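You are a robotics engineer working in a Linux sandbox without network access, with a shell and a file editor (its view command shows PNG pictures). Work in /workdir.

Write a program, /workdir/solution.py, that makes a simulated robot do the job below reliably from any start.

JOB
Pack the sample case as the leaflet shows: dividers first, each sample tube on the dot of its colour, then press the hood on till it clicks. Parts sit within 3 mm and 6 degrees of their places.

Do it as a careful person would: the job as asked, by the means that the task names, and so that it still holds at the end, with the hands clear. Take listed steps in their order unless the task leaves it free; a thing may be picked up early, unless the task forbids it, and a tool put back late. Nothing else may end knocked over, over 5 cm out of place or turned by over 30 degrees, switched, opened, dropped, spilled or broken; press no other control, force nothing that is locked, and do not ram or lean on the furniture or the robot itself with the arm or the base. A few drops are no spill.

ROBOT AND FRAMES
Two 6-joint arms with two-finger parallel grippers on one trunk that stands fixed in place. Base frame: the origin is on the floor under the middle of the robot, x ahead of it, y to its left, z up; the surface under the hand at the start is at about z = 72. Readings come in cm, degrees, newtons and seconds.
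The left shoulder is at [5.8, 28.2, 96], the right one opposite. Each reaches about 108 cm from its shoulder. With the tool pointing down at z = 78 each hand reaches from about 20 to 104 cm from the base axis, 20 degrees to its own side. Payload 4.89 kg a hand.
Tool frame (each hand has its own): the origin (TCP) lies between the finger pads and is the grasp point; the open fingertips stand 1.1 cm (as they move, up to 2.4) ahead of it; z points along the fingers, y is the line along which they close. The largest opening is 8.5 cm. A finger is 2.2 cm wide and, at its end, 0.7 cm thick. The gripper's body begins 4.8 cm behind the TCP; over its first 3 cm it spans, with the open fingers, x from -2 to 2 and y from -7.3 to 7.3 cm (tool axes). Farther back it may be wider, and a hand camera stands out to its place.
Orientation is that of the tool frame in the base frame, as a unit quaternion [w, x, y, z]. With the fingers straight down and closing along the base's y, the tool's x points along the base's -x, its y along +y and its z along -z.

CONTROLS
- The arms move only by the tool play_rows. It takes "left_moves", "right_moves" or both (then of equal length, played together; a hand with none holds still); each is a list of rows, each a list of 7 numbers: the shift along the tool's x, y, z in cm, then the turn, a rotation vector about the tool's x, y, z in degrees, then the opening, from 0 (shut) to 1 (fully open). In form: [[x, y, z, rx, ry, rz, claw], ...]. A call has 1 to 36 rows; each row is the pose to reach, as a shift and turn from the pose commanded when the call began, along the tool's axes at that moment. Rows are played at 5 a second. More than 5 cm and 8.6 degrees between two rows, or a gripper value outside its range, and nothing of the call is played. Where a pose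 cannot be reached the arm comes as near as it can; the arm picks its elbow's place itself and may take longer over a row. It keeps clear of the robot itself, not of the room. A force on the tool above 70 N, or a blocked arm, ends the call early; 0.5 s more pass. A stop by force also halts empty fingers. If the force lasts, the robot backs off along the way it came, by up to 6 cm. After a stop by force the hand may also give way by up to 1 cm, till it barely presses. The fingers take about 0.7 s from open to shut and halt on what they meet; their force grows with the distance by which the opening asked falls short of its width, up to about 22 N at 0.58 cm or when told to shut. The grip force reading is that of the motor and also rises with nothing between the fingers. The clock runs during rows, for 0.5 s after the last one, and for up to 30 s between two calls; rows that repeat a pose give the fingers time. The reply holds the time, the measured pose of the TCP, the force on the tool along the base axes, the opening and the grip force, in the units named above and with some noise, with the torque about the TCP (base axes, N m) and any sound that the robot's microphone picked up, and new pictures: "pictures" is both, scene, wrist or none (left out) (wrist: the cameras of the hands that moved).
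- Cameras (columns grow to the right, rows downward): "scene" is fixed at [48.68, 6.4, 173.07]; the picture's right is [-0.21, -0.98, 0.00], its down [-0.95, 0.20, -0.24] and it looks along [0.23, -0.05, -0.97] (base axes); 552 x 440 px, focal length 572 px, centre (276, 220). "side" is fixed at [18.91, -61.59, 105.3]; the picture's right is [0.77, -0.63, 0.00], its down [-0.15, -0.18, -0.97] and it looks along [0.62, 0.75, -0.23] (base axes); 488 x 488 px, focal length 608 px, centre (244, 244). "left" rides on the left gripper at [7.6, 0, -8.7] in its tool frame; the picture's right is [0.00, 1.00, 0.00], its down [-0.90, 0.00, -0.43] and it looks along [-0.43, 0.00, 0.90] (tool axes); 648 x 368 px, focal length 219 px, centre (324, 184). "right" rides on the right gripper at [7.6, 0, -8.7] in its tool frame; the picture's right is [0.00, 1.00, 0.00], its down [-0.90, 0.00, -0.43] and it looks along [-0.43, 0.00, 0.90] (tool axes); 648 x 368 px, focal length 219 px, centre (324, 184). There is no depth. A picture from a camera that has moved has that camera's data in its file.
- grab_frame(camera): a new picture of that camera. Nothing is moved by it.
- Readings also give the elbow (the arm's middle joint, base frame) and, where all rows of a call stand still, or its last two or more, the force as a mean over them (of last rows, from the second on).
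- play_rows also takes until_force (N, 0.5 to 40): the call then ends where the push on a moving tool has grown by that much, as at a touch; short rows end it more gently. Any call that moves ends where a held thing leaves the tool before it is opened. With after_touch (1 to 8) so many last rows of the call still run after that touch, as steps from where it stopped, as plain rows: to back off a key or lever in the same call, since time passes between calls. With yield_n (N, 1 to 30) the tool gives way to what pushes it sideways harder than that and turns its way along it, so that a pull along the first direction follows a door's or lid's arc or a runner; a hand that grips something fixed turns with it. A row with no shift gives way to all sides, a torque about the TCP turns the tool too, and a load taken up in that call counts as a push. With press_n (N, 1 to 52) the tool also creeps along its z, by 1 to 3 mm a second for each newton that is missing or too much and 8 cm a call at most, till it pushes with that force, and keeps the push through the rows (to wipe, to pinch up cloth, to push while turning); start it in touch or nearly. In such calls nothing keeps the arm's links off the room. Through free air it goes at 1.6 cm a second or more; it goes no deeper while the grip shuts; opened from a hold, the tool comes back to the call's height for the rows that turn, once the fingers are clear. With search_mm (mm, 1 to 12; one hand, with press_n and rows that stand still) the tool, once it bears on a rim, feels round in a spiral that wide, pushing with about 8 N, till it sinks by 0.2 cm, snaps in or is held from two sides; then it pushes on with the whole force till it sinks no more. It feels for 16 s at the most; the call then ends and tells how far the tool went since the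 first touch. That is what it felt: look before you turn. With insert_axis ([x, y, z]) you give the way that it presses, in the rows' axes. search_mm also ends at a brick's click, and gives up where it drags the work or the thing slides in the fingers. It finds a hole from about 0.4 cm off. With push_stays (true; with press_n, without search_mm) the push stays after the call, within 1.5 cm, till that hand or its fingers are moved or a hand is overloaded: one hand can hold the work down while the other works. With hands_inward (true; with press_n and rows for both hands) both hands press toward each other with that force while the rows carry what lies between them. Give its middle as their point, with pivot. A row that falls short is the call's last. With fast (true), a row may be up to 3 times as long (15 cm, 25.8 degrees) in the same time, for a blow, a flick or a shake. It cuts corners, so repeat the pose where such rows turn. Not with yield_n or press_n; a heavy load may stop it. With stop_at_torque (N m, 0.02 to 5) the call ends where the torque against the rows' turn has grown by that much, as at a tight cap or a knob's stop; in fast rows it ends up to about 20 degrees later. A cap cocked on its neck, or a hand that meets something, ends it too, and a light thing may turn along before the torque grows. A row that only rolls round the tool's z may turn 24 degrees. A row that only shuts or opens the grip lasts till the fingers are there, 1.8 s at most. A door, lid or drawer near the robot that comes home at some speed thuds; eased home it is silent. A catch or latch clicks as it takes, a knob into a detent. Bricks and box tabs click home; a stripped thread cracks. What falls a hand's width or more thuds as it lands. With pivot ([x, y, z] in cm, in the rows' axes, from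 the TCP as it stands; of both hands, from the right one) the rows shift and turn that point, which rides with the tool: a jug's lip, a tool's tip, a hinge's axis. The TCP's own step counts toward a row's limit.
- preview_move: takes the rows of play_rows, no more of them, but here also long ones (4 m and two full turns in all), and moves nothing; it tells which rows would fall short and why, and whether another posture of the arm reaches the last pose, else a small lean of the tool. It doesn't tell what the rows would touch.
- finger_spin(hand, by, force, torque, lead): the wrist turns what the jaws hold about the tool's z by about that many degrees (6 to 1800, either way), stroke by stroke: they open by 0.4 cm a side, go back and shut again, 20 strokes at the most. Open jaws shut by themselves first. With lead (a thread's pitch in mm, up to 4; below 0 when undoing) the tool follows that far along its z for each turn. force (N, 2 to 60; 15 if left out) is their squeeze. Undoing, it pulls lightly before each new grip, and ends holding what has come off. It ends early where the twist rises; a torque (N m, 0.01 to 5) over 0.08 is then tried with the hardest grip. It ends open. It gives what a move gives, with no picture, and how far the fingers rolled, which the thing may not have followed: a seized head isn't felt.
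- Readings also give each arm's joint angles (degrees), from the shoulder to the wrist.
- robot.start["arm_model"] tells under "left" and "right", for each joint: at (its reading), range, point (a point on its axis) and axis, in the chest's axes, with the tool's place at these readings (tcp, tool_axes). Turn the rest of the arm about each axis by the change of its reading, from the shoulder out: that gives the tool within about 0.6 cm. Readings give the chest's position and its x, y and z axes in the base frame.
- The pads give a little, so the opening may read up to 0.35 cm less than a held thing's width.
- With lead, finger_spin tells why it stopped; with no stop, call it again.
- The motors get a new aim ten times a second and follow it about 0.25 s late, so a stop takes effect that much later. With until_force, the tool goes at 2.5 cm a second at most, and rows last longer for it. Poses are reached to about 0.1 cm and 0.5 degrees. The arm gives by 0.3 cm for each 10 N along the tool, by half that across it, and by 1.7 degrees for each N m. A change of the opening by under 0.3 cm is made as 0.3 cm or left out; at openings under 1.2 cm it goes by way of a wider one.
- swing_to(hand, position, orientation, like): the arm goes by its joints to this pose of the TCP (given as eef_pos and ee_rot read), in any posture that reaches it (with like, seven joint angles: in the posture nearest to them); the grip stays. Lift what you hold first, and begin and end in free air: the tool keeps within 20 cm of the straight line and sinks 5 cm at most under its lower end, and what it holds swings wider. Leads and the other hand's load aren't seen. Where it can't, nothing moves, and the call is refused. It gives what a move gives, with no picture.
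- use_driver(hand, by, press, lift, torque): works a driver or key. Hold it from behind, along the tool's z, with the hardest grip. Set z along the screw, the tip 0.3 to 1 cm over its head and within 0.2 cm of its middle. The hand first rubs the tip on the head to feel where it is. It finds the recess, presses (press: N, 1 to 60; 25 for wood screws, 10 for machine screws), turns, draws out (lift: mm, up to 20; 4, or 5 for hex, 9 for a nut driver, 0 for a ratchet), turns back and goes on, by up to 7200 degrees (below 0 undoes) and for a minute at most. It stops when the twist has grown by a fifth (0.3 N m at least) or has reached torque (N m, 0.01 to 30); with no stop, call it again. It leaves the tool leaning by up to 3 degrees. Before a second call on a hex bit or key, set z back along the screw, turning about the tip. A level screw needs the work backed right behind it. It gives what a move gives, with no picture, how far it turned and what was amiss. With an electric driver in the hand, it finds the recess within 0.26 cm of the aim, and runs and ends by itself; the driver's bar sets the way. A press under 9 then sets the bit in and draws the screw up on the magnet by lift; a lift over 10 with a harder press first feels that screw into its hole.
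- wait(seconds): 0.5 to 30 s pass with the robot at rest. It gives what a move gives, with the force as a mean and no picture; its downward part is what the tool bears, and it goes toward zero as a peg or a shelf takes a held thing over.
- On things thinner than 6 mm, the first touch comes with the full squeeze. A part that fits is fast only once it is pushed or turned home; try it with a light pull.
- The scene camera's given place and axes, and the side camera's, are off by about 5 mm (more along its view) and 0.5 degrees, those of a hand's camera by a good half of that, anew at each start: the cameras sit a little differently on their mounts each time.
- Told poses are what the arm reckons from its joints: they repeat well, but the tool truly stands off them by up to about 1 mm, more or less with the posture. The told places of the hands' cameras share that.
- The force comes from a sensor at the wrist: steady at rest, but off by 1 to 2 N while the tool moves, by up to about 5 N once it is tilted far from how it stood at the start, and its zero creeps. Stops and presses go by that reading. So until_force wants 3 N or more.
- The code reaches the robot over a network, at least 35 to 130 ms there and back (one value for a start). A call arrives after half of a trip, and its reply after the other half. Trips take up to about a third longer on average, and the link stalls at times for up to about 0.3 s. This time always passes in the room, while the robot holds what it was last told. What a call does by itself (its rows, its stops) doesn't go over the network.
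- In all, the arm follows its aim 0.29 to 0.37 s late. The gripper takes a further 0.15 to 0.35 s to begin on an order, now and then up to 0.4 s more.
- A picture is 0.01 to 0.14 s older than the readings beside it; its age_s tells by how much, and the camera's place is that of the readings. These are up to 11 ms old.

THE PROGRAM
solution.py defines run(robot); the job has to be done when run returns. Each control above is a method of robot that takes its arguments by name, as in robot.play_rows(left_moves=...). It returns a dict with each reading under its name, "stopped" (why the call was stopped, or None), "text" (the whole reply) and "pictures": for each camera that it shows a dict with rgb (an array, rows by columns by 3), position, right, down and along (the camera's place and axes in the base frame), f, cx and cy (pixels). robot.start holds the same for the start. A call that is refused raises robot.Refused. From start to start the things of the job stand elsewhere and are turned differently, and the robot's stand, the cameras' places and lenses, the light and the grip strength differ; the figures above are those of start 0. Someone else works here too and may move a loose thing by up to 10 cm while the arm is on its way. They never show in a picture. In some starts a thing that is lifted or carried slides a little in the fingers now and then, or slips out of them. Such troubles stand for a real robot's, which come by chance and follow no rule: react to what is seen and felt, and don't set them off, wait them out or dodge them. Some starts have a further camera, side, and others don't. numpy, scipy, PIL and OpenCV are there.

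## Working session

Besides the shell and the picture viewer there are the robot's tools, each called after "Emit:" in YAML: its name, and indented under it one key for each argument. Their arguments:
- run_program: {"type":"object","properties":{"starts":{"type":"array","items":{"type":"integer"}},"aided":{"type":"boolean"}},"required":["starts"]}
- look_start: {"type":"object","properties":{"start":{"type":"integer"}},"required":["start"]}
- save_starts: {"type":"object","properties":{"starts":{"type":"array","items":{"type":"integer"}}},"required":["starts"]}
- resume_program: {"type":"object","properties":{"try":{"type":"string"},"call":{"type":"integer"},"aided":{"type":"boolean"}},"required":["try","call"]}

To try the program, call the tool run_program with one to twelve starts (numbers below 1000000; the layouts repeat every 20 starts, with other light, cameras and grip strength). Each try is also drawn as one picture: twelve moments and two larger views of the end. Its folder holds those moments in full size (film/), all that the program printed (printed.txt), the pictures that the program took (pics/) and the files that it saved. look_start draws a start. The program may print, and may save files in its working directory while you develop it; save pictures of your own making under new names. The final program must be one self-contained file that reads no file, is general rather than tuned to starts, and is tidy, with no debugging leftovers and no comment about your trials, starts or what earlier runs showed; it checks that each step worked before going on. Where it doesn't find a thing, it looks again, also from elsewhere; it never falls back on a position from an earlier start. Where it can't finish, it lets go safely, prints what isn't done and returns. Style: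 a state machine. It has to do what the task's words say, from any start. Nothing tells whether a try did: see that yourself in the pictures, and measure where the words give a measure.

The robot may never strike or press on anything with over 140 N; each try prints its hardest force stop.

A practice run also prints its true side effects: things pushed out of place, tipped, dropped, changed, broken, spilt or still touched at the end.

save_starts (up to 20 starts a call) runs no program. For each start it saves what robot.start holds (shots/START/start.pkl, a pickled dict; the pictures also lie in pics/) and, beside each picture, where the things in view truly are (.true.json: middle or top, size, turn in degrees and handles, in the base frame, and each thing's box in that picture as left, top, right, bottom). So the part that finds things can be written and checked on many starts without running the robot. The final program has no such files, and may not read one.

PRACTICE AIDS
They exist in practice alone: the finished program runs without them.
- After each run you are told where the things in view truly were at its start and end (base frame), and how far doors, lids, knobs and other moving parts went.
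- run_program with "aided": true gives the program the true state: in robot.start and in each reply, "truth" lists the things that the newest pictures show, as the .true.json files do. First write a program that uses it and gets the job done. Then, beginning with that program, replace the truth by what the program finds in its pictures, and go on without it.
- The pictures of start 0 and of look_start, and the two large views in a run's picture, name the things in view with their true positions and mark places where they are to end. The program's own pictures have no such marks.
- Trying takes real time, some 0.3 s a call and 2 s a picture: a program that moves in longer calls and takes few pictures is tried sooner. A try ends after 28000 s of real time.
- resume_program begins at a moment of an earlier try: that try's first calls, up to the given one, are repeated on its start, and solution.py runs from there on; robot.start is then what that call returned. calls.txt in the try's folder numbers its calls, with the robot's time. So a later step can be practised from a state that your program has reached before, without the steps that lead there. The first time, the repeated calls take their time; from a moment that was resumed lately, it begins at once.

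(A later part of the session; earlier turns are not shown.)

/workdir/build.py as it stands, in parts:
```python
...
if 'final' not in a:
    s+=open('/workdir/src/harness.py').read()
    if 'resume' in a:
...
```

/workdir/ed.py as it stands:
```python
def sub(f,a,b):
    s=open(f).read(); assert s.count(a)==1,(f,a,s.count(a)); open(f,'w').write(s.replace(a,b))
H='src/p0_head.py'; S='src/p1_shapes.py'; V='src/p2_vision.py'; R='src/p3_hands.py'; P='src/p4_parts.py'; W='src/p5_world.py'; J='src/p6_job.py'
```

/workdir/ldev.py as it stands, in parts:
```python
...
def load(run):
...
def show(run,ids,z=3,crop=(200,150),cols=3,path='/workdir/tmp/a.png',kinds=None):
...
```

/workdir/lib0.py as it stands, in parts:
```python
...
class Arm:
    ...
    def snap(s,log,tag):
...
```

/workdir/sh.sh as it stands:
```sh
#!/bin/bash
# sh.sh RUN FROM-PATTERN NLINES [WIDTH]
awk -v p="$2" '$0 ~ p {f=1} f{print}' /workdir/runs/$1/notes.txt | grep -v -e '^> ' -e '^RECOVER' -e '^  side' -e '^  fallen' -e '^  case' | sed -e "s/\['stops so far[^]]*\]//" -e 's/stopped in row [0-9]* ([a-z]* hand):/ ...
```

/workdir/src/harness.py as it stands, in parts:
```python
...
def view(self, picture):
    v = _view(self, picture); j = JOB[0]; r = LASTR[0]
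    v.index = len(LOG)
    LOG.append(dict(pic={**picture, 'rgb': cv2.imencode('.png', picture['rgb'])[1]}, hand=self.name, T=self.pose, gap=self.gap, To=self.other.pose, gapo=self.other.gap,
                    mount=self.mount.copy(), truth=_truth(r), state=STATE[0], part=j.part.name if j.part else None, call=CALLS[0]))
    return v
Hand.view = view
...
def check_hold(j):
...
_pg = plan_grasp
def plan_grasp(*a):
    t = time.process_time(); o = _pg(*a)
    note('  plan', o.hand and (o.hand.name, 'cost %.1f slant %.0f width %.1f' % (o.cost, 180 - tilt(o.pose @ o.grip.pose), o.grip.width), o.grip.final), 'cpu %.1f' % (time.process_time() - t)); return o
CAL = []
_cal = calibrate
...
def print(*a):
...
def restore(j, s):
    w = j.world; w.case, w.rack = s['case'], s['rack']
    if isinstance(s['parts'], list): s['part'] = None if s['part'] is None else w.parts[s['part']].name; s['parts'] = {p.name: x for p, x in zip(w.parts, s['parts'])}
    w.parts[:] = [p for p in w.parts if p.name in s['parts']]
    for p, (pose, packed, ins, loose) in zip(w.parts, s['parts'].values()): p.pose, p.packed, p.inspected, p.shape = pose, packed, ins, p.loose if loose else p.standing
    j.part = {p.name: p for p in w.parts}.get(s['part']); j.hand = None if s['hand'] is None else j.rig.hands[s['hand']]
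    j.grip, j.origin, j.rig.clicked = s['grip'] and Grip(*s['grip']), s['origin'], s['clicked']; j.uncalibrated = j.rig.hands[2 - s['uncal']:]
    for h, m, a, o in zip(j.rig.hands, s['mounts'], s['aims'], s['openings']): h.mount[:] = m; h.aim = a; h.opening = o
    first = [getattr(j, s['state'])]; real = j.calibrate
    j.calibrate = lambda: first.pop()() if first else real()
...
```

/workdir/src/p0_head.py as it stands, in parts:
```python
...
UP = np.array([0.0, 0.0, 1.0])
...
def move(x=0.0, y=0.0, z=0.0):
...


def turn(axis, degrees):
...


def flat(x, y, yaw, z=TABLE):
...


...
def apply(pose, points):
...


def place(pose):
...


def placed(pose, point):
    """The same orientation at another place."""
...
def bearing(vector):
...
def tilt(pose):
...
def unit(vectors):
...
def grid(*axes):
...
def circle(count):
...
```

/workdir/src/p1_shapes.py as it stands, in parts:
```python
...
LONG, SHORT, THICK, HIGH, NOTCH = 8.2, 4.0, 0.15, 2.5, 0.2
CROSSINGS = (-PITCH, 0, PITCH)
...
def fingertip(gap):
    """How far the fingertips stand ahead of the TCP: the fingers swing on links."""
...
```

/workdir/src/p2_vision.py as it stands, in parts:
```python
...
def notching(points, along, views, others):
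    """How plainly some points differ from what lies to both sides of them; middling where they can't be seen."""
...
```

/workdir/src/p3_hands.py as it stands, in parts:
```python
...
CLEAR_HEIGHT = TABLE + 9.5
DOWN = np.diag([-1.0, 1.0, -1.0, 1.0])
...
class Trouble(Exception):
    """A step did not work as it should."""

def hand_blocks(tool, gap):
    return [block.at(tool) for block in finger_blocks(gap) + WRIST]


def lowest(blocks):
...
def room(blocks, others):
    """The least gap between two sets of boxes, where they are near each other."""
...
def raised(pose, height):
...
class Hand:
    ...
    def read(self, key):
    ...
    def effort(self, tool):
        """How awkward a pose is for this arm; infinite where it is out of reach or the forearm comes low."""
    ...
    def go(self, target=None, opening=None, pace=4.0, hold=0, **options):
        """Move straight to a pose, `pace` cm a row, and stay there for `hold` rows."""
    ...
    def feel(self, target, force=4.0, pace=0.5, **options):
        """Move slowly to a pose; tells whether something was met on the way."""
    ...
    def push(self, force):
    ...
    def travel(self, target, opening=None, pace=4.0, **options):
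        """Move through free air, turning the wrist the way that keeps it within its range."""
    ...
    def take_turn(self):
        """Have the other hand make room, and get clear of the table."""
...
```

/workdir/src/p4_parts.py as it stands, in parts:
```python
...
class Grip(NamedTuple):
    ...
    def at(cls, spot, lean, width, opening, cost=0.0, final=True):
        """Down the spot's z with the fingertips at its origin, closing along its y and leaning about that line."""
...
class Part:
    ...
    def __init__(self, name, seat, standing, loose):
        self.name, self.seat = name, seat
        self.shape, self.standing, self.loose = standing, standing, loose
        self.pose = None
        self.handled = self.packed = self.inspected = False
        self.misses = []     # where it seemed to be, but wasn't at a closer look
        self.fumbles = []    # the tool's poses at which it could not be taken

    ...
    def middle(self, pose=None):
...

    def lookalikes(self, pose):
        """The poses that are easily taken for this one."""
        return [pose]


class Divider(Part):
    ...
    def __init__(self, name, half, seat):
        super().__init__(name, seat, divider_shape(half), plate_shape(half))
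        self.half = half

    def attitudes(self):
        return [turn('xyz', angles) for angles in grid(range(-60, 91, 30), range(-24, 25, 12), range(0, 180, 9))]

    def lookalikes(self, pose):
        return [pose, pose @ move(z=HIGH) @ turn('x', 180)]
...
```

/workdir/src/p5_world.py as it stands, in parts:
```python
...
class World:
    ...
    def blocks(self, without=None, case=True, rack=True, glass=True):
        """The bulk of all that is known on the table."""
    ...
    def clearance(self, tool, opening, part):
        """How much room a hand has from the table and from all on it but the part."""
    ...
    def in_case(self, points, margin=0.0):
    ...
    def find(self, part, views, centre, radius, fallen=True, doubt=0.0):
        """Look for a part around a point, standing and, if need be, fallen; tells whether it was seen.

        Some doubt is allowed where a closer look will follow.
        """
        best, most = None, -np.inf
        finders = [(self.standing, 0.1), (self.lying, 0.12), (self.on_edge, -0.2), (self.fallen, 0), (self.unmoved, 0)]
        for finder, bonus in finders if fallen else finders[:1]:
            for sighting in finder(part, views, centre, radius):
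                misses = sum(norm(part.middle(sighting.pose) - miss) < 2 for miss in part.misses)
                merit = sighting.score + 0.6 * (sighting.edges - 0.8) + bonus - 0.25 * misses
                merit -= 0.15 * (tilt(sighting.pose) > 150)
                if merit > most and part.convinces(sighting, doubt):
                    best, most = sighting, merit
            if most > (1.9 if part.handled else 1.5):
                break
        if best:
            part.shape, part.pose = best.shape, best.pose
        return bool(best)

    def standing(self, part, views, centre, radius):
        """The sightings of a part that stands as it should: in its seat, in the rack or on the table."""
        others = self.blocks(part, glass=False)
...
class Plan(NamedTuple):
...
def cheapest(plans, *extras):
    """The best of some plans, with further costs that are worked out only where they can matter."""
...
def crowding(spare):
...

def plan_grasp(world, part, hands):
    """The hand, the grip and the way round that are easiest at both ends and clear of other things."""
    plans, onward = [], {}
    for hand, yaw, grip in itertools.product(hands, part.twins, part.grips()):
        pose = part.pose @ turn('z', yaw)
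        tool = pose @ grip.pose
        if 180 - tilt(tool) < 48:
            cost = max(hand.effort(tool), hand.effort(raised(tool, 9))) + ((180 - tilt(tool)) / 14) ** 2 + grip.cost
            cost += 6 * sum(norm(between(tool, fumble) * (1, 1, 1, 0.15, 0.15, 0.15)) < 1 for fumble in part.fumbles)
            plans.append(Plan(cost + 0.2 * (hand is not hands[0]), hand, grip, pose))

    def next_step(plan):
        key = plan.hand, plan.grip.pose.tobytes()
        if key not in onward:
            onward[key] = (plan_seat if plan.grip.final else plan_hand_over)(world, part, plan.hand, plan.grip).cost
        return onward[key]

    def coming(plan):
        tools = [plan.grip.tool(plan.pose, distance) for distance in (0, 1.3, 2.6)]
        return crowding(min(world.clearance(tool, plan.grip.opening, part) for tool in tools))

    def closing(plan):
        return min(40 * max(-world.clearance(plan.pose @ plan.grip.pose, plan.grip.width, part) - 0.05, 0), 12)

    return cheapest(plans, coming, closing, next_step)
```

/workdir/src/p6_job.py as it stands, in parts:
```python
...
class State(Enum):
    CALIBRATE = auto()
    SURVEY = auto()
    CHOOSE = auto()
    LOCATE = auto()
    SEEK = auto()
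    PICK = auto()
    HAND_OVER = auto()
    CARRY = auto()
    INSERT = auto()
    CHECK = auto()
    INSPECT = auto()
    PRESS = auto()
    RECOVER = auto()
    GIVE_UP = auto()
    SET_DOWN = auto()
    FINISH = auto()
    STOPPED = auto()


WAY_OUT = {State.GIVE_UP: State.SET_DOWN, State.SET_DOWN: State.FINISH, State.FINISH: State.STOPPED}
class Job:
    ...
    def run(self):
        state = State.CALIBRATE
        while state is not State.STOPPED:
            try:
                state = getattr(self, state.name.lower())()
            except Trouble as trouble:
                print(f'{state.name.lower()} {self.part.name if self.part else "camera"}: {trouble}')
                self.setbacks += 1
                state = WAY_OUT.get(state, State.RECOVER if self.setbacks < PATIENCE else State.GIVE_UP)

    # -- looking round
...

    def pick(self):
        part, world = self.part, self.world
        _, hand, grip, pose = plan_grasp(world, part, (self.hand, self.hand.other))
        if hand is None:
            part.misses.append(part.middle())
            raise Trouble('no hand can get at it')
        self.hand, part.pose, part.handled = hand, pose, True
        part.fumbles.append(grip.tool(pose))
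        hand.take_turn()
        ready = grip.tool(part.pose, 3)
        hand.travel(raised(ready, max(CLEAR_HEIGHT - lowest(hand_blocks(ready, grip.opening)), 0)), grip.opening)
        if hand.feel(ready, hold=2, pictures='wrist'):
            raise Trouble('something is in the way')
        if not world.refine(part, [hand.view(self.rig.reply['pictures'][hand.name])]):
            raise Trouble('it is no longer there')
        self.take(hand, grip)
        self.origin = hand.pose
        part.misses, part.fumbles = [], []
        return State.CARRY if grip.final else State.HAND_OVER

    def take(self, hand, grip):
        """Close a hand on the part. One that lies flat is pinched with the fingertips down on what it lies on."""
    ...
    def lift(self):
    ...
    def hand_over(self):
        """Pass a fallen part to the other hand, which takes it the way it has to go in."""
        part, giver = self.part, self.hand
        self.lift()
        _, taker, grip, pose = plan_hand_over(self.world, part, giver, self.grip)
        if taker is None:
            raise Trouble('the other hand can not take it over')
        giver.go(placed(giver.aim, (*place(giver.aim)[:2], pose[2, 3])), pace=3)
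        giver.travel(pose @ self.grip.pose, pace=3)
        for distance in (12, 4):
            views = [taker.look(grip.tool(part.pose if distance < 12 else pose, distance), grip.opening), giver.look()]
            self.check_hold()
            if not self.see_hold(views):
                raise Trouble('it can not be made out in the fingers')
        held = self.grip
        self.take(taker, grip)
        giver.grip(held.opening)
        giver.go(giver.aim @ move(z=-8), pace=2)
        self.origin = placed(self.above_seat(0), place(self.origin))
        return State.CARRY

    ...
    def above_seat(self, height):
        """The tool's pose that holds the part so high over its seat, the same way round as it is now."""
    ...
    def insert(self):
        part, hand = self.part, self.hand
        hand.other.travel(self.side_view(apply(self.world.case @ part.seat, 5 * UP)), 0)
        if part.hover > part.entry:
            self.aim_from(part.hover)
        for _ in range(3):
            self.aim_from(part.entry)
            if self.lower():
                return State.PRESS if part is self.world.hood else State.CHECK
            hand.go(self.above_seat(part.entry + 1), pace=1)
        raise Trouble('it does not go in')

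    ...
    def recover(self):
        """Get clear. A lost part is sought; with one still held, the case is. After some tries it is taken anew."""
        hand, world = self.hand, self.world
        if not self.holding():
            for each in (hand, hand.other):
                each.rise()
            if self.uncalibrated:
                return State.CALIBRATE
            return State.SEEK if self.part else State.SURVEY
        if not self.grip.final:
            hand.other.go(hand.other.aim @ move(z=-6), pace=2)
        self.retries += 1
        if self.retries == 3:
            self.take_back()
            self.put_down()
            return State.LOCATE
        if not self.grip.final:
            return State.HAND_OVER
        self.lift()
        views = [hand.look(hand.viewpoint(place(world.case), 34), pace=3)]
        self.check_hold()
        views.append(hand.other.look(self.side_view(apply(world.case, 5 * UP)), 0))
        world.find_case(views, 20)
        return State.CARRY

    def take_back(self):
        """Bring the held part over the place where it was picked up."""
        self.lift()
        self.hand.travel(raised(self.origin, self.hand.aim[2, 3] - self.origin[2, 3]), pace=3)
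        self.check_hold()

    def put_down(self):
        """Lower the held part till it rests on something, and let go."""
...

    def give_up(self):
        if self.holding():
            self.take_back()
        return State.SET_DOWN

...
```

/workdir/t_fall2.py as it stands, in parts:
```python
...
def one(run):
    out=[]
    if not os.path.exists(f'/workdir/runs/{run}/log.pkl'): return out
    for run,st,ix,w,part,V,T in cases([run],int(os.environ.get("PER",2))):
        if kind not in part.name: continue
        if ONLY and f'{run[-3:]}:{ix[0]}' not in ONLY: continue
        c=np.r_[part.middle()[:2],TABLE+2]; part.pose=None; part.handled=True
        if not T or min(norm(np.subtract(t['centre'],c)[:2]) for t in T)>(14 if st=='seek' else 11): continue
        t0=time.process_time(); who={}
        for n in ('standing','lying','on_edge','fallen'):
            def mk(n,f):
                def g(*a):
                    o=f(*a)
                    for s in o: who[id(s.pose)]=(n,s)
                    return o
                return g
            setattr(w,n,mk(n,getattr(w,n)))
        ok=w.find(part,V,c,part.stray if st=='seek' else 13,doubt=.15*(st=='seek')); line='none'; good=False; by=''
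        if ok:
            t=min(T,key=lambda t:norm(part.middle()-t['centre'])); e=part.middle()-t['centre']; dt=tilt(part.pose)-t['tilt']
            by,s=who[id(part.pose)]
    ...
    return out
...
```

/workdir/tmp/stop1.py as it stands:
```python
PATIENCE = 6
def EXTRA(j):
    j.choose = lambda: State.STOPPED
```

```bash
cd /workdir && python - <<'EOF'
exec(open('ed.py').read())
sub(P,'''        self.half = half

''','''        self.half = half
        xs, edge, inward = (CROSSINGS, HIGH, -1) if half == LONG else ([0], 0, 1)
        self.notches = np.vstack([grid(xs, (-THICK, THICK), edge + inward * np.linspace(0.3, 1.05, 4)),
                                  grid(xs, (-0.03, 0.03), [edge])])

''')
sub(P,'''    def lookalikes(self, pose):
        return [pose, pose @ move(z=HIGH) @ turn('x', 180)]
''','''    def turn_right_way(self, views, others):
        """Its outline is the same either way up; go by the side on which the notches show."""
        flipped = self.pose @ move(z=HIGH) @ turn('x', 180)
        this, that = (notching(apply(pose, self.notches), pose[:3, 0], views, others + self.blocks())
                      for pose in (self.pose, flipped))
        if that > this:
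            self.shape, self.pose = self.loose, flipped

    def levelled(self):
        """Its pose when it is set upright with the lower end raised to the higher one."""
        ends = apply(self.pose, [(-self.half, 0, 0), (self.half, 0, 0)])
        return flat(*ends.mean(0)[:2], bearing(self.pose[:, 0]), ends[:, 2].max())
''')
sub(P,'''        self.pose = None
        self.handled = self.packed = self.inspected = False
''','''        self.pose = None
        self.home = None     # where it stood when a hand first went for it
        self.packed = self.inspected = False
''')
sub(W,'''                merit -= 0.15 * (tilt(sighting.pose) > 150)
''','')
sub(W,'''        best, most = None, -np.inf
''','''        best, most, astray = None, -np.inf, False
''')
sub(W,'''                    best, most = sighting, merit
            if most > (1.9 if part.handled else 1.5):
''','''                    best, most, astray = sighting, merit, finder != self.standing
            if most > (1.5 if part.home is None else 1.9):
''')
sub(W,'''            part.shape, part.pose = best.shape, best.pose
        return bool(best)
''','''            part.shape, part.pose = best.shape, best.pose
        if astray and isinstance(part, Divider):
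            part.turn_right_way(views, self.blocks(part, glass=False))
        return bool(best)
''')
s=open(W).read().rstrip('\n')+'''


def plan_nudge(world, part, hands):
    """The hand that best sets its shut fingers on a fallen part, and the tool's pose there."""
    x, y, z = part.middle() + (0.5 + fingertip(0)) * UP
    tools = [flat(x, y, yaw, z) @ DOWN for yaw in range(0, 360, 15)]
    return cheapest([Plan(hand.effort(tool), hand, None, tool) for hand in hands for tool in tools],
                    lambda plan: crowding(world.clearance(plan.pose, 0, part)))

'''
open(W,'w').write(s)
sub(R,'''def hand_blocks(tool, gap):''','''class Misfit(Trouble):
    """A part will not go in, however it is tried."""


def hand_blocks(tool, gap):''')
sub(J,'''    PICK = auto()
''','''    NUDGE = auto()
    PICK = auto()
''')
sub(J,'''    GIVE_UP = auto()
''','''    PUT_BACK = auto()
    GIVE_UP = auto()
''')
sub(J,'''                state = WAY_OUT.get(state, State.RECOVER if self.setbacks < PATIENCE else State.GIVE_UP)
''','''                remedy = State.PUT_BACK if isinstance(trouble, Misfit) else State.RECOVER
                state = WAY_OUT.get(state, remedy if self.setbacks < PATIENCE else State.GIVE_UP)
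''')
sub(J,'''    def pick(self):
        part, world = self.part, self.world
        _, hand, grip, pose = plan_grasp(world, part, (self.hand, self.hand.other))
        if hand is None:
            part.misses.append(part.middle())
            raise Trouble('no hand can get at it')
        self.hand, part.pose, part.handled = hand, pose, True
''','''    def nudge(self):
        """Draw a part that no grip fits toward free room, with the shut fingers bearing on it."""
        part, world = self.part, self.world
        _, hand, _, tool = plan_nudge(world, part, self.rig.hands)
        if hand is None or part.shape is not part.loose:
            part.misses.append(part.middle())
            raise Trouble('no hand can get at it')
        way = max((move(*shift) for shift in 2.5 * circle(16)),
                  key=lambda way: room([block.at(way) for block in part.blocks()], world.blocks(part)))
        self.hand = hand
        hand.take_turn()
        hand.travel(raised(tool, CLEAR_HEIGHT - lowest(hand_blocks(tool, 0))), 0)
        if hand.feel(raised(tool, -1.2)):
            hand.go(way @ hand.aim, pace=0.25, press_n=5)
        raise Trouble('it had to be pulled clear first')

    def pick(self):
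        part, world = self.part, self.world
        _, hand, grip, pose = plan_grasp(world, part, (self.hand, self.hand.other))
        if hand is None:
            return State.NUDGE
        if part.home is None:
            part.home = flat(*part.middle()[:2], bearing(pose[:, 0]))
        self.hand, part.pose = hand, pose
''')
sub(J,'''        part.misses, part.fumbles = [], []
        return State.CARRY''','''        part.misses, part.fumbles = [], []
        if isinstance(part, Divider) and grip.final and world.in_case(part.middle()):
            hand.feel(grip.tool(part.levelled()), force=8, pace=0.3)    # askew, it would bind in a notch
        return State.CARRY''')
sub(J,'''        self.origin = placed(self.above_seat(0), place(self.origin))
''','')
sub(J,'''        raise Trouble('it does not go in')''','''        raise Misfit('it does not go in')''')
sub(J,'''        if self.retries == 3:
            self.take_back()
            self.put_down()
            return State.LOCATE
''','''        if self.retries == 3:
            return State.PUT_BACK
''')
sub(J,'''        """Bring the held part over the place where it was picked up."""
        self.lift()
        self.hand.travel(raised(self.origin, self.hand.aim[2, 3] - self.origin[2, 3]), pace=3)
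        self.check_hold()
''','''        """Bring the held part over the place where it first stood or, if it isn't held upright, where it lay."""
        part, hand = self.part, self.hand
        self.lift()
        tools = [self.grip.tool(part.home @ turn('z', yaw)) for yaw in part.twins] if self.grip.final else [self.origin]
        hand.travel(min((raised(tool, hand.aim[2, 3] - tool[2, 3]) for tool in tools), key=hand.effort), pace=3)
        self.check_hold()
''')
sub(J,'''    def give_up(self):
''','''    def put_back(self):
        """Set the held part down, to take it anew once the ones last packed have been looked over."""
        self.take_back()
        self.put_down()
        packed = [part for part in self.world.parts if part.packed]
        for part in packed:
            part.inspected = type(part) is not type(packed[-1])
        return State.INSPECT

    def give_up(self):
''')
# dev harness
h='src/harness.py'
sub(h,"part=j.part.name if j.part else None,\n                                      hand=","part=j.part.name if j.part else None, homes={p.name: p.home for p in w.parts},\n                                      hand=")
sub(h,"    j.part = {p.name: p for p in w.parts}.get(s['part']);","    for p in w.parts: p.home = s['homes'][p.name] if 'homes' in s else flat(*place(w.rack)[:2], bearing(w.rack[:, 0])) @ move(0, 4.5) if p.packed or p.name == s['part'] else None\n    j.part = {p.name: p for p in w.parts}.get(s['part']);")
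EOF
sed -i 's/part.handled=True/part.home=np.eye(4)/' t_fall2.py
PER=2 python t_fall2.py divider 024 141:78 141:81 143:45 143:48 143:51 143:54 128:38 145:75 145:78 145:69 145:72; python build.py resume 024_start144 41 extra tmp/stop1.py
```

```text
128:38 first short  seek [ 0.12 -0.28 -0.1 ] tilt 0/16 0.98+0.88 on_edge | nearest 0.1/fallen/10/0.80+0.50 0.2/fallen/8/0.78+0.48 0.2/fallen/12/0.66+0.54
143:45 first short  locate [ 0.   -0.03  0.04] tilt 39/39 0.87+0.71 fallen | nearest 0.1/fallen/39/0.85+0.73 0.1/fallen/39/0.86+0.72 0.1/fallen/39/0.86+0.72
145:69 second short seek [ 4.51  0.7  -1.76] tilt 0/18 1.00+0.28 lying | nearest 0.3/fallen/21/0.66+0.69 0.5/fallen/18/0.64+0.69 0.5/fallen/18/0.64+0.70
143:48 first short  locate [ 0.01 -0.02 -0.05] tilt 39/39 0.87+0.75 fallen | nearest 0.0/fallen/39/0.86+0.75 0.0/fallen/39/0.86+0.75 0.0/fallen/39/0.87+0.75
145:72 second short locate none | nearest 0.6/on_edge/3/0.56+0.77 0.7/on_edge/1/0.58+0.81 0.7/on_edge/1/0.58+0.81
143:51 first short  seek [ 0.   -0.02 -0.01] tilt 39/39 0.75+0.78 fallen | nearest 0.0/fallen/38/0.66+0.76 0.0/fallen/39/0.75+0.78 0.0/fallen/39/0.75+0.78
145:75 second short seek [0.03 0.07 0.08] tilt 18/18 0.86+0.66 fallen | nearest 0.1/fallen/18/0.83+0.65 0.1/fallen/18/0.86+0.66 0.4/fallen/17/0.72+0.71
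145:78 second short locate [-0.26  0.03  0.4 ] tilt 24/18 0.74+0.70 fallen | nearest 0.4/fallen/20/0.66+0.70 0.4/fallen/20/0.67+0.68 0.4/fallen/21/0.68+0.64
resume at seek
1943 linesmultiprocessing.pool.RemoteTraceback: 
"""
Traceback (most recent call last):
  File "/workdir/t_fall2.py", line 26, in one
    by,s=who[id(part.pose)]
         ~~~^^^^^^^^^^^^^^^
KeyError: 140099481526960
"""

The above exception was the direct cause of the following exception:

Traceback (most recent call last):
  File "/workdir/t_fall2.py", line 38, in <module>
    with Pool(2) as p: R=sum(p.map(one,runs,1),[])
                             ~~~~~^^^^^^^^^^^^
KeyError: 140099481526960
```

Emit:
resume_program:
  try: "024_start144"
  call: 41
  aided: true

```text
start 144: the program ran to its end; ended at 513 s after 60 calls; force stops 0; side effects: none; picture: runs/025_start144/film.png
truly, at the start (base frame, cm): sample case middle [71.8, 11.8, 73.5], turned 91.0 degrees; long divider middle [71.6, -3.0, 73.7], turned 8.0 degrees; short divider middle [72.9, -11.9, 73.7], turned 8.0 degrees; short divider middle [72.5, -9.0, 73.7], turned 8.0 degrees; short divider middle [72.0, -6.0, 73.7], turned 8.0 degrees; sample tube middle [50.7, 27.1, 75.3], turned 85.0 degrees; sample tube middle [60.4, 33.3, 75.3], turned -53.0 degrees; sample tube middle [77.7, 27.9, 75.3], turned 150.0 degrees; sample tube middle [68.3, 34.0, 75.3], turned 155.0 degrees; sample tube middle [92.9, 38.8, 75.3], turned 14.0 degrees; sample tube middle [68.8, 28.2, 75.3], turned -180.0 degrees; sample tube middle [76.3, 34.4, 75.3], turned 156.0 degrees; sample tube middle [88.3, 22.8, 75.3], turned -143.0 degrees; case hood middle [86.5, 9.7, 76.1], turned -90.0 degrees; divider rack middle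 [72.3, -7.5, 72.6], turned 8.0 degrees; thumb nut middle [72.0, 40.7, 72.8], turned 0.0 degrees
truly, at the end (base frame, cm): sample case middle [71.8, 11.8, 73.5], turned 91.0 degrees; long divider middle [71.3, -1.3, 72.8], turned 8.0 degrees; short divider middle [72.9, -12.1, 73.7], turned 8.0 degrees; short divider middle [72.4, -9.1, 73.7], turned 8.0 degrees; short divider middle [72.0, -6.1, 73.7], turned 8.0 degrees; sample tube middle [50.7, 27.1, 75.3], turned 85.0 degrees; sample tube middle [60.4, 33.3, 75.3], turned -53.0 degrees; sample tube middle [77.7, 27.9, 75.3], turned 150.0 degrees; sample tube middle [68.3, 34.0, 75.3], turned 155.0 degrees; sample tube middle [92.9, 38.8, 75.3], turned 14.0 degrees; sample tube middle [68.8, 28.2, 75.3], turned -180.0 degrees; sample tube middle [76.3, 34.4, 75.3], turned 156.0 degrees; sample tube middle [88.3, 22.8, 75.3], turned -143.0 degrees; case hood middle [86.5, 9.7, 76.1], turned -90.0 degrees; duster middle [70.2, -55.9, 73.7], its own corners [[74.1, -46.8, 72.1], [69.3, -54.4, 72.0], [74.0, -57.9, 74.8], [73.3, -53.0, 72.2]], 29% lying open; thumb nut middle [72.0, 40.7, 72.8], turned 0.0 degrees
nudge long divider: it had to be pulled clear first
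nudge long divider: it had to be pulled clear first
nudge long divider: it had to be pulled clear first
nudge long divider: it had to be pulled clear first
nudge long divider: it had to be pulled clear first
nudge long divider: it had to be pulled clear first
Not done: long divider, first short divider, second short divider, third short divider, black tube, red tube, yellow tube, blue tube, purple tube, orange tube, green tube, white tube, hood
calls 101 pics 35 cpu 246 t 513
```

```bash
cd /workdir && ./sh.sh 025_start144 'NUDGE' 14 200; sed -n 1,14p runs/025_start144/calls.txt | cut -c1-200 | tail -3; grep -n 'press_n' runs/025_start144/calls.txt | head -2 | cut -c1-300
```

```text
NUDGE long right #46 t=155
   #48 r [71.35 -1.33 75.79] F [0.8, 0.9, 1.3] gap 0.0  force was asked; the command []
   #49 r [69.06 -0.36 74.94] F [1.1, 0.0, 0.0] gap 0.0  []
TROUBLE it had to be pulled clear first
SEEK long right #50 t=175
  find long [5, 6, 7] .25+.21 .78+.94 .65+.56 .30+.73 .35+.76 .35+.75 .32+.75 err[ 0.01 -0.06 -0.09] tilt 118.6/125 LOOSE
LOCATE long right #53 t=181
  plan None
  find long [8, 9, 10] .24+.19 .85+.85 .59+.54 .33+.73 .36+.73 .32+.74 .35+.72 err[-0.   -0.01 -0.02] tilt 124.4/125 LOOSE
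PICK long right #56 t=207
  plan None
NUDGE long right #56 t=207
   #58 r [71.38 -1.25 75.72] F [0.7, 1.3, 0.6] gap 0.0  force was asked; the command []
   #59 r [69.   -0.34 74.88] F [1.8, 0.4, 0.8] gap 0.0  []
12 34.5 s play_rows
13 38.1 s play_rows
14 41.4 s play_rows
```

```bash
cd /workdir && python - <<'EOF'
exec(open('ed.py').read())
s=open(W).read(); i=s.index('def plan_nudge')
s=s[:i]+'''def plan_nudge(world, part, hands):
    """Where the shut fingers set out to shift a fallen part, their way, and whether it leans.

    One that leans is swept off by its upper edge. One that lies is drawn toward free room.
    """
    corners = np.vstack([block.corners() for block in part.blocks()])
    top = corners[:, 2].max()
    crest = corners[corners[:, 2] > top - 0.35].mean(0)
    downhill = (part.middle() - crest) * (1, 1, 0)
    leans = norm(downhill) > 0.8
    ways = [3 * unit(downhill)] if leans else np.vstack([reach * circle(16) for reach in (1, 2, 3)])
    way = max(ways, key=lambda way: room([block.at(move(*way)) for block in part.blocks()], world.blocks(part)))
    start = crest - 1.5 * unit(downhill) * leans
    tools = [flat(*start[:2], yaw, top - 0.3 * leans + fingertip(0)) @ DOWN for yaw in range(0, 360, 15)]
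    plans = [Plan(hand.effort(tool), hand, None, tool) for hand in hands for tool in tools]
    return cheapest(plans, lambda plan: crowding(world.clearance(plan.pose, 0, part))), move(*way), leans

'''
open(W,'w').write(s)
s=open(J).read(); i=s.index('    def nudge'); j=s.index('    def pick')
s=s[:i]+'''    def nudge(self):
        """Shift a part that no grip fits."""
        part = self.part
        (_, hand, _, tool), way, leans = plan_nudge(self.world, part, self.rig.hands)
        if hand is None or part.shape is not part.loose:
            part.misses.append(part.middle())
            raise Trouble('no hand can get at it')
        self.hand = hand
        hand.take_turn()
        hand.travel(raised(tool, CLEAR_HEIGHT - lowest(hand_blocks(tool, 0))), 0)
        touched = hand.feel(raised(tool, -0.3))
        if leans:
            hand.go(raised(hand.aim, 0.1 * touched))
            hand.feel(way @ hand.aim, force=8)
        elif touched:
            hand.push(5)
            hand.go(way @ hand.aim, pace=0.25, press_n=5)
        raise Trouble('it had to be moved clear first')

'''+s[j:]
open(J,'w').write(s)
EOF
sed -i 's/by,s=who\[id(part.pose)\]/by,s=who.get(id(part.pose)) or min(who.values(),key=lambda x:(round(norm(part.middle(x[1].pose)-part.middle()),3)))/' t_fall2.py
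python build.py resume 024_start144 41 extra tmp/stop1.py
```

```text
resume at seek
1956 lines
```

Emit:
resume_program:
  try: "024_start144"
  call: 41
  aided: true

```text
start 144: the program ran to its end; ended at 400 s after 67 calls; force stops 0; side effects: none; picture: runs/026_start144/film.png
truly, at the start (base frame, cm): sample case middle [71.8, 11.8, 73.5], turned 91.0 degrees; long divider middle [71.6, -3.0, 73.7], turned 8.0 degrees; short divider middle [72.9, -11.9, 73.7], turned 8.0 degrees; short divider middle [72.5, -9.0, 73.7], turned 8.0 degrees; short divider middle [72.0, -6.0, 73.7], turned 8.0 degrees; sample tube middle [50.7, 27.1, 75.3], turned 85.0 degrees; sample tube middle [60.4, 33.3, 75.3], turned -53.0 degrees; sample tube middle [77.7, 27.9, 75.3], turned 150.0 degrees; sample tube middle [68.3, 34.0, 75.3], turned 155.0 degrees; sample tube middle [92.9, 38.8, 75.3], turned 14.0 degrees; sample tube middle [68.8, 28.2, 75.3], turned -180.0 degrees; sample tube middle [76.3, 34.4, 75.3], turned 156.0 degrees; sample tube middle [88.3, 22.8, 75.3], turned -143.0 degrees; case hood middle [86.5, 9.7, 76.1], turned -90.0 degrees; divider rack middle [72.3, -7.5, 72.6], turned 8.0 degrees; thumb nut middle [72.0, 40.7, 72.8], turned 0.0 degrees
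truly, at the end (base frame, cm): sample case middle [71.8, 11.8, 73.5], turned 91.0 degrees; long divider middle [71.4, 1.3, 72.1], turned -1.0 degrees; short divider middle [71.1, -10.1, 73.7], turned -1.0 degrees; short divider middle [71.2, -7.1, 73.7], turned -1.0 degrees; short divider middle [71.3, -4.1, 73.7], turned -1.0 degrees; sample tube middle [50.7, 27.1, 75.3], turned 85.0 degrees; sample tube middle [60.4, 33.3, 75.3], turned -53.0 degrees; sample tube middle [77.7, 27.9, 75.3], turned 150.0 degrees; sample tube middle [68.3, 34.0, 75.3], turned 155.0 degrees; sample tube middle [92.9, 38.8, 75.3], turned 14.0 degrees; sample tube middle [68.8, 28.2, 75.3], turned -180.0 degrees; sample tube middle [76.3, 34.4, 75.3], turned 156.0 degrees; sample tube middle [88.3, 22.8, 75.3], turned -143.0 degrees; case hood middle [86.5, 9.7, 76.1], turned -90.0 degrees; duster middle [70.2, -55.9, 73.7], its own corners [[74.1, -46.8, 72.1], [69.3, -54.4, 72.0], [74.0, -57.9, 74.8], [73.3, -53.0, 72.2]], 29% lying open; thumb nut middle [72.0, 40.7, 72.8], turned 0.0 degrees
nudge long divider: it had to be moved clear first
nudge long divider: it had to be moved clear first
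nudge long divider: it had to be moved clear first
nudge long divider: it had to be moved clear first
nudge long divider: it had to be moved clear first
nudge long divider: it had to be moved clear first
Not done: long divider, first short divider, second short divider, third short divider, black tube, red tube, yellow tube, blue tube, purple tube, orange tube, green tube, white tube, hood
calls 108 pics 35 cpu 125 t 400
```

```bash
cd /workdir && ./sh.sh 026_start144 'NUDGE' 60 150 | grep -e '#' -e TROUBLE -e 'plan' -e find | sed 's/\[[0-9, ]*\] .*err/err/' | head -40
```

```text
NUDGE long right #46 t=160
TROUBLE it had to be moved clear first
SEEK long right #51 t=180
  find long err[-0.01  0.01 -0.03] tilt 89.9/90 LOOSE
LOCATE long right #54 t=186
  plan None
  find long err[ 0.04 -0.02  0.08] tilt 89.6/90 LOOSE
PICK long left #58 t=207
  plan None
NUDGE long left #58 t=207
   #60 l [75.69  1.19 74.72] F [0.0, 0.7, 1.1] gap 0.0  force was asked; the commande []
TROUBLE it had to be moved clear first
SEEK long left #63 t=228
  find long err[ 0.04 -0.04  0.14] tilt 90.0/90 LOOSE
LOCATE long left #66 t=234
  plan None
  find long err[ 0.05 -0.04  0.09] tilt 90.5/90 LOOSE
PICK long left #69 t=249
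  plan None
NUDGE long left #69 t=249
   #71 l [75.69  1.15 74.75] F [0.0, 0.7, 0.2] gap 0.0  force was asked; the commande []
TROUBLE it had to be moved clear first
SEEK long left #74 t=268
  find long err[ 0.06 -0.03  0.12] tilt 90.2/90 LOOSE
LOCATE long left #77 t=274
  plan None
  find long err[ 0.04 -0.04  0.07] tilt 89.3/90 LOOSE
PICK long left #80 t=289
  plan None
NUDGE long left #80 t=289
   #82 l [75.72  1.16 74.71] F [-1.2, 0.8, 3.0] gap 0.0  force was asked; the commande []
TROUBLE it had to be moved clear first
SEEK long left #85 t=310
  find long err[ 0.03 -0.03  0.14] tilt 89.6/90 LOOSE
LOCATE long left #88 t=316
  plan None
  find long err[ 0.06 -0.05  0.06] tilt 89.9/90 LOOSE
PICK long left #91 t=333
  plan None
NUDGE long left #91 t=333
```

```bash
cd /workdir && python - <<'EOF'
exec(open('ed.py').read())
s=open(W).read(); i=s.index('def plan_nudge')
s=s[:i]+'''def plan_nudge(world, part, hands):
    """Where the shut fingers set out to shift a fallen part, their way, and whether it leans.

    A divider that leans is swept off by its upper edge. What lies is drawn toward free room.
    """
    rising = part.pose[:3, 2] * np.sign(part.pose[2, 2])
    leans = isinstance(part, Divider) and rising[2] > 0.2
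    if leans:
        way = -unit(rising * (1, 1, 0))
        start, way = part.middle() + HIGH / 2 * rising - 1.5 * way - 0.15 * UP, 3 * way
    else:
        start = part.middle() + (part.middle()[2] - lowest(part.blocks())) * UP
        way = max(np.vstack([reach * circle(16) for reach in (1, 2, 3)]),
                  key=lambda way: room([block.at(move(*way)) for block in part.blocks()], world.blocks(part)))
    tools = [move(*start + fingertip(0) * UP) @ turn('z', yaw) @ DOWN for yaw in range(0, 360, 15)]
    plans = [Plan(hand.effort(tool), hand, None, tool) for hand in hands for tool in tools]
    return cheapest(plans, lambda plan: crowding(world.clearance(plan.pose, 0, part))), move(*way), leans

'''
open(W,'w').write(s)
sub(J,'''        touched = hand.feel(raised(tool, -0.3))
        if leans:
            hand.go(raised(hand.aim, 0.1 * touched))
            hand.feel(way @ hand.aim, force=8)
''','''        touched = hand.feel(raised(tool, 0 if leans else -0.6))
        if leans:
            hand.go(raised(hand.aim, 0.3 * touched))
            hand.feel(way @ hand.aim)
''')
EOF
python build.py resume 024_start144 41 extra tmp/stop1.py
```

```text
resume at seek
1957 lines
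```

Emit:
resume_program:
  try: "024_start144"
  call: 41
  aided: true

```text
start 144: the program ran to its end; ended at 442 s after 67 calls; force stops 0; side effects: none; picture: runs/027_start144/film.png
truly, at the start (base frame, cm): sample case middle [71.8, 11.8, 73.5], turned 91.0 degrees; long divider middle [71.6, -3.0, 73.7], turned 8.0 degrees; short divider middle [72.9, -11.9, 73.7], turned 8.0 degrees; short divider middle [72.5, -9.0, 73.7], turned 8.0 degrees; short divider middle [72.0, -6.0, 73.7], turned 8.0 degrees; sample tube middle [50.7, 27.1, 75.3], turned 85.0 degrees; sample tube middle [60.4, 33.3, 75.3], turned -53.0 degrees; sample tube middle [77.7, 27.9, 75.3], turned 150.0 degrees; sample tube middle [68.3, 34.0, 75.3], turned 155.0 degrees; sample tube middle [92.9, 38.8, 75.3], turned 14.0 degrees; sample tube middle [68.8, 28.2, 75.3], turned -180.0 degrees; sample tube middle [76.3, 34.4, 75.3], turned 156.0 degrees; sample tube middle [88.3, 22.8, 75.3], turned -143.0 degrees; case hood middle [86.5, 9.7, 76.1], turned -90.0 degrees; divider rack middle [72.3, -7.5, 72.6], turned 8.0 degrees; thumb nut middle [72.0, 40.7, 72.8], turned 0.0 degrees
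truly, at the end (base frame, cm): sample case middle [71.8, 11.9, 73.5], turned 92.0 degrees; long divider middle [69.8, -0.1, 72.1], turned 8.0 degrees; short divider middle [72.9, -11.9, 73.7], turned 8.0 degrees; short divider middle [72.5, -9.0, 73.7], turned 8.0 degrees; short divider middle [72.0, -6.0, 73.7], turned 8.0 degrees; sample tube middle [50.7, 27.1, 75.3], turned 85.0 degrees; sample tube middle [60.4, 33.3, 75.3], turned -53.0 degrees; sample tube middle [77.7, 27.9, 75.3], turned 150.0 degrees; sample tube middle [68.3, 34.0, 75.3], turned 155.0 degrees; sample tube middle [92.9, 38.8, 75.3], turned 14.0 degrees; sample tube middle [68.8, 28.2, 75.3], turned -180.0 degrees; sample tube middle [76.3, 34.4, 75.3], turned 156.0 degrees; sample tube middle [88.3, 22.8, 75.3], turned -143.0 degrees; case hood middle [86.5, 9.7, 76.1], turned -90.0 degrees; duster middle [70.2, -55.9, 73.7], its own corners [[74.1, -46.8, 72.1], [69.3, -54.4, 72.0], [74.0, -57.9, 74.8], [73.3, -53.0, 72.2]], 29% lying open; thumb nut middle [72.0, 40.7, 72.8], turned 0.0 degrees
nudge long divider: it had to be moved clear first
nudge long divider: it had to be moved clear first
pick long divider: the fingers met something
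pick long divider: the fingers met something
pick long divider: the fingers met something
nudge long divider: it had to be moved clear first
Not done: long divider, first short divider, second short divider, third short divider, black tube, red tube, yellow tube, blue tube, purple tube, orange tube, green tube, white tube, hood
calls 108 pics 38 cpu 167 t 442
```

```bash
cd /workdir && ./sh.sh 027_start144 'NUDGE' 60 150 | grep -e '#' -e TROUBLE -e 'plan' -e find | sed 's/\[[0-9, ]*\] .*err/err/' | head -36
```

```text
NUDGE long right #46 t=158
TROUBLE it had to be moved clear first
SEEK long right #51 t=182
  find long err[ 0.01 -0.04 -0.01] tilt 90.3/90 LOOSE
LOCATE long right #54 t=187
  plan None
  find long err[ 0.01 -0.05 -0.  ] tilt 89.9/90 LOOSE
PICK long right #57 t=204
  plan None
NUDGE long right #57 t=204
   #59 r [71.34 -0.74 74.65] F [0.8, -0.2, 0.2] gap 0.0  force was asked; the command []
   #60 r [71.35 -0.77 74.64] F [-0.4, -0.1, 4.4] gap 0.0  []
   #61 r [70.64 -0.12 74.64] F [1.3, -0.6, 4.3] gap 0.0  []
TROUBLE it had to be moved clear first
SEEK long right #62 t=230
  find long err[-0.03 -0.04  0.01] tilt 90.7/90 LOOSE
LOCATE long right #65 t=236
  plan ('right', 'cost 37.2 slant 1 width 2.5', False)
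  find long err[-0.04 -0.05  0.01] tilt 90.1/90 LOOSE
PICK long right #68 t=260
  plan ('right', 'cost 37.6 slant 0 width 2.5', False)
   #72 r [66.12 -0.78 75.5 ] F [0.5, -0.2, 0.4] gap 2.97  force was asked; the commande []
TROUBLE the fingers met something
SEEK long right #73 t=281
  find long err[-0.03 -0.05  0.03] tilt 90.2/90 LOOSE
LOCATE long right #76 t=287
  plan ('right', 'cost 37.2 slant 0 width 2.5', False)
  find long err[-0.03 -0.05  0.02] tilt 89.7/90 LOOSE
PICK long right #79 t=306
  plan ('right', 'cost 44.5 slant 25 width 2.5', False)
   #83 r [74.74  0.38 75.99] F [-0.2, -0.3, -0.4] gap 2.99  force was asked; the commande []
TROUBLE the fingers met something
SEEK long right #84 t=331
  find long err[-0.02 -0.04  0.01] tilt 89.5/90 LOOSE
LOCATE long right #87 t=337
  plan ('right', 'cost 37.9 slant 1 width 2.5', False)
```

```bash
cd /workdir && python - <<'EOF'
exec(open('ed.py').read())
sub(W,'''def plan_grasp(world, part, hands):
''','''def plan_grasp(world, part, hands, shift=(0, 0, 0)):
''')
sub(W,'''        pose = part.pose @ turn('z', yaw)
        tool = pose @ grip.pose
''','''        pose = move(*shift) @ part.pose @ turn('z', yaw)
        tool = pose @ grip.pose
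''')
sub(W,'''    A divider that leans is swept off by its upper edge. What lies is drawn toward free room.
    """
''','''    A divider that leans is swept off by its upper edge. What lies is drawn to where a grip fits.
    """
    def spare(way):
        return room([block.at(move(*way)) for block in part.blocks()], world.blocks(part))

''')
sub(W,'''        way = max(np.vstack([reach * circle(16) for reach in (1, 2, 3)]),
                  key=lambda way: room([block.at(move(*way)) for block in part.blocks()], world.blocks(part)))
''','''        ways = apply(turn('z', bearing(rising)), np.vstack([1.5 * circle(8), 4.5 * circle(8)]))
        ways = sorted(ways, key=lambda way: -min(spare(way), spare(way / 2)))
        ways = [way for way in ways[:8] if spare(way) > min(spare(ways[0]), 0) - 0.1]
        way = min(ways, key=lambda way: plan_grasp(world, part, hands, way).cost + norm(way))
''')
sub(J,'''        if hand is None:
            return State.NUDGE
''','''        if hand is None or len(part.fumbles) > 1 and not grip.final:
            return State.NUDGE
''')
sub(J,'''        part = self.part
        (_, hand, _, tool), way, leans''','''        part = self.part
        part.fumbles = []
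        (_, hand, _, tool), way, leans''')
sub('src/harness.py',"    t = time.process_time(); o = _pg(*a)\n","    t = time.process_time(); o = _pg(*a)\n    if len(a) > 3: return o\n")
EOF
python build.py resume 027_start144 10 extra tmp/stop1.py 2>&1 | tail -1; python -c "
import pickle; S=pickle.load(open('/workdir/runs/027_start144/snap.pkl','rb')); print([(k,v['state']) for k,v in S.items()][:8])"; sed -n '50,53p' runs/027_start144/calls.txt; wc -l runs/027_start144/calls.txt; python build.py resume 027_start144 51 extra tmp/stop1.py
```

```text
KeyError: 10
[(41, 'seek'), (44, 'locate'), (46, 'nudge'), (50, 'recover'), (51, 'seek'), (54, 'locate'), (57, 'nudge'), (61, 'recover')]
50 179.8 s play_rows
51 181.5 s play_rows
52 183.6 s play_rows
53 185.5 s play_rows
108 runs/027_start144/calls.txt
resume at seek
1964 lines
```

Emit:
resume_program:
  try: "027_start144"
  call: 51
  aided: true

```text
start 144: the program ran to its end; ended at 536 s after 75 calls; force stops 0; side effects: none; picture: runs/028_start144/film.png
truly, at the start (base frame, cm): sample case middle [71.8, 11.8, 73.5], turned 91.0 degrees; long divider middle [71.6, -3.0, 73.7], turned 8.0 degrees; short divider middle [72.9, -11.9, 73.7], turned 8.0 degrees; short divider middle [72.5, -9.0, 73.7], turned 8.0 degrees; short divider middle [72.0, -6.0, 73.7], turned 8.0 degrees; sample tube middle [50.7, 27.1, 75.3], turned 85.0 degrees; sample tube middle [60.4, 33.3, 75.3], turned -53.0 degrees; sample tube middle [77.7, 27.9, 75.3], turned 150.0 degrees; sample tube middle [68.3, 34.0, 75.3], turned 155.0 degrees; sample tube middle [92.9, 38.8, 75.3], turned 14.0 degrees; sample tube middle [68.8, 28.2, 75.3], turned -180.0 degrees; sample tube middle [76.3, 34.4, 75.3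], turned 156.0 degrees; sample tube middle [88.3, 22.8, 75.3], turned -143.0 degrees; case hood middle [86.5, 9.7, 76.1], turned -90.0 degrees; divider rack middle [72.3, -7.5, 72.6], turned 8.0 degrees; thumb nut middle [72.0, 40.7, 72.8], turned 0.0 degrees
truly, at the end (base frame, cm): sample case middle [71.8, 11.8, 73.5], turned 91.0 degrees; long divider middle [72.6, 0.8, 72.1], turned 8.0 degrees; short divider middle [72.9, -11.9, 73.7], turned 8.0 degrees; short divider middle [72.5, -9.0, 73.7], turned 8.0 degrees; short divider middle [72.1, -6.0, 73.7], turned 8.0 degrees; sample tube middle [50.7, 27.1, 75.3], turned 85.0 degrees; sample tube middle [60.4, 33.3, 75.3], turned -53.0 degrees; sample tube middle [77.7, 27.9, 75.3], turned 150.0 degrees; sample tube middle [68.3, 34.0, 75.3], turned 155.0 degrees; sample tube middle [92.9, 38.8, 75.3], turned 14.0 degrees; sample tube middle [68.8, 28.2, 75.3], turned -180.0 degrees; sample tube middle [76.3, 34.4, 75.3], turned 156.0 degrees; sample tube middle [88.3, 22.8, 75.3], turned -143.0 degrees; case hood middle [86.5, 9.7, 76.1], turned -90.0 degrees; duster middle [70.2, -55.9, 73.7], its own corners [[74.1, -46.8, 72.1], [69.3, -54.4, 72.0], [74.0, -57.9, 74.8], [73.3, -53.0, 72.2]], 29% lying open; thumb nut middle [72.0, 40.7, 72.8], turned 0.0 degrees
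nudge long divider: it had to be moved clear first
pick long divider: the fingers met something
pick long divider: the fingers met something
nudge long divider: it had to be moved clear first
pick long divider: the fingers met something
pick long divider: the fingers met something
Not done: long divider, first short divider, second short divider, third short divider, black tube, red tube, yellow tube, blue tube, purple tube, orange tube, green tube, white tube, hood
calls 126 pics 39 cpu 161 t 536
```

```bash
cd /workdir && ./sh.sh 028_start144 'NUDGE' 60 150 | grep -e '#' -e TROUBLE -e 'plan' -e find | sed 's/\[[0-9, ]*\] .*err/err/' | head -24
```

```text
NUDGE long right #56 t=206
   #58 r [71.37 -0.72 74.65] F [0.8, 0.4, 0.4] gap 0.0  force was asked; the command []
   #59 r [71.35 -0.76 74.64] F [-0.6, -0.3, 4.4] gap 0.0  []
   #60 r [71.1   0.67 74.65] F [1.2, -0.5, 3.2] gap 0.0  []
TROUBLE it had to be moved clear first
SEEK long right #61 t=237
  find long err[-0.01 -0.    0.02] tilt 89.8/90 LOOSE
LOCATE long right #64 t=242
  plan ('right', 'cost 23.3 slant 0 width 2.5', False)
  find long err[-0.03  0.    0.02] tilt 90.0/90 LOOSE
PICK long right #67 t=266
  plan ('right', 'cost 23.1 slant 0 width 2.5', False)
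   #71 r [66.53 -0.01 74.88] F [0.9, 0.2, 0.3] gap 3.37  force was asked; the commande []
TROUBLE the fingers met something
SEEK long right #72 t=288
  find long err[ 0.06 -0.03  0.09] tilt 89.4/90 LOOSE
LOCATE long right #76 t=300
  plan ('right', 'cost 22.9 slant 1 width 2.5', False)
  find long err[-0.01  0.01  0.02] tilt 89.9/90 LOOSE
PICK long right #80 t=323
  plan ('right', 'cost 23.2 slant 0 width 2.5', False)
   #84 r [64.34 -0.34 74.86] F [1.1, 0.5, 0.4] gap 3.37  force was asked; the commande []
TROUBLE the fingers met something
SEEK long right #85 t=346
```

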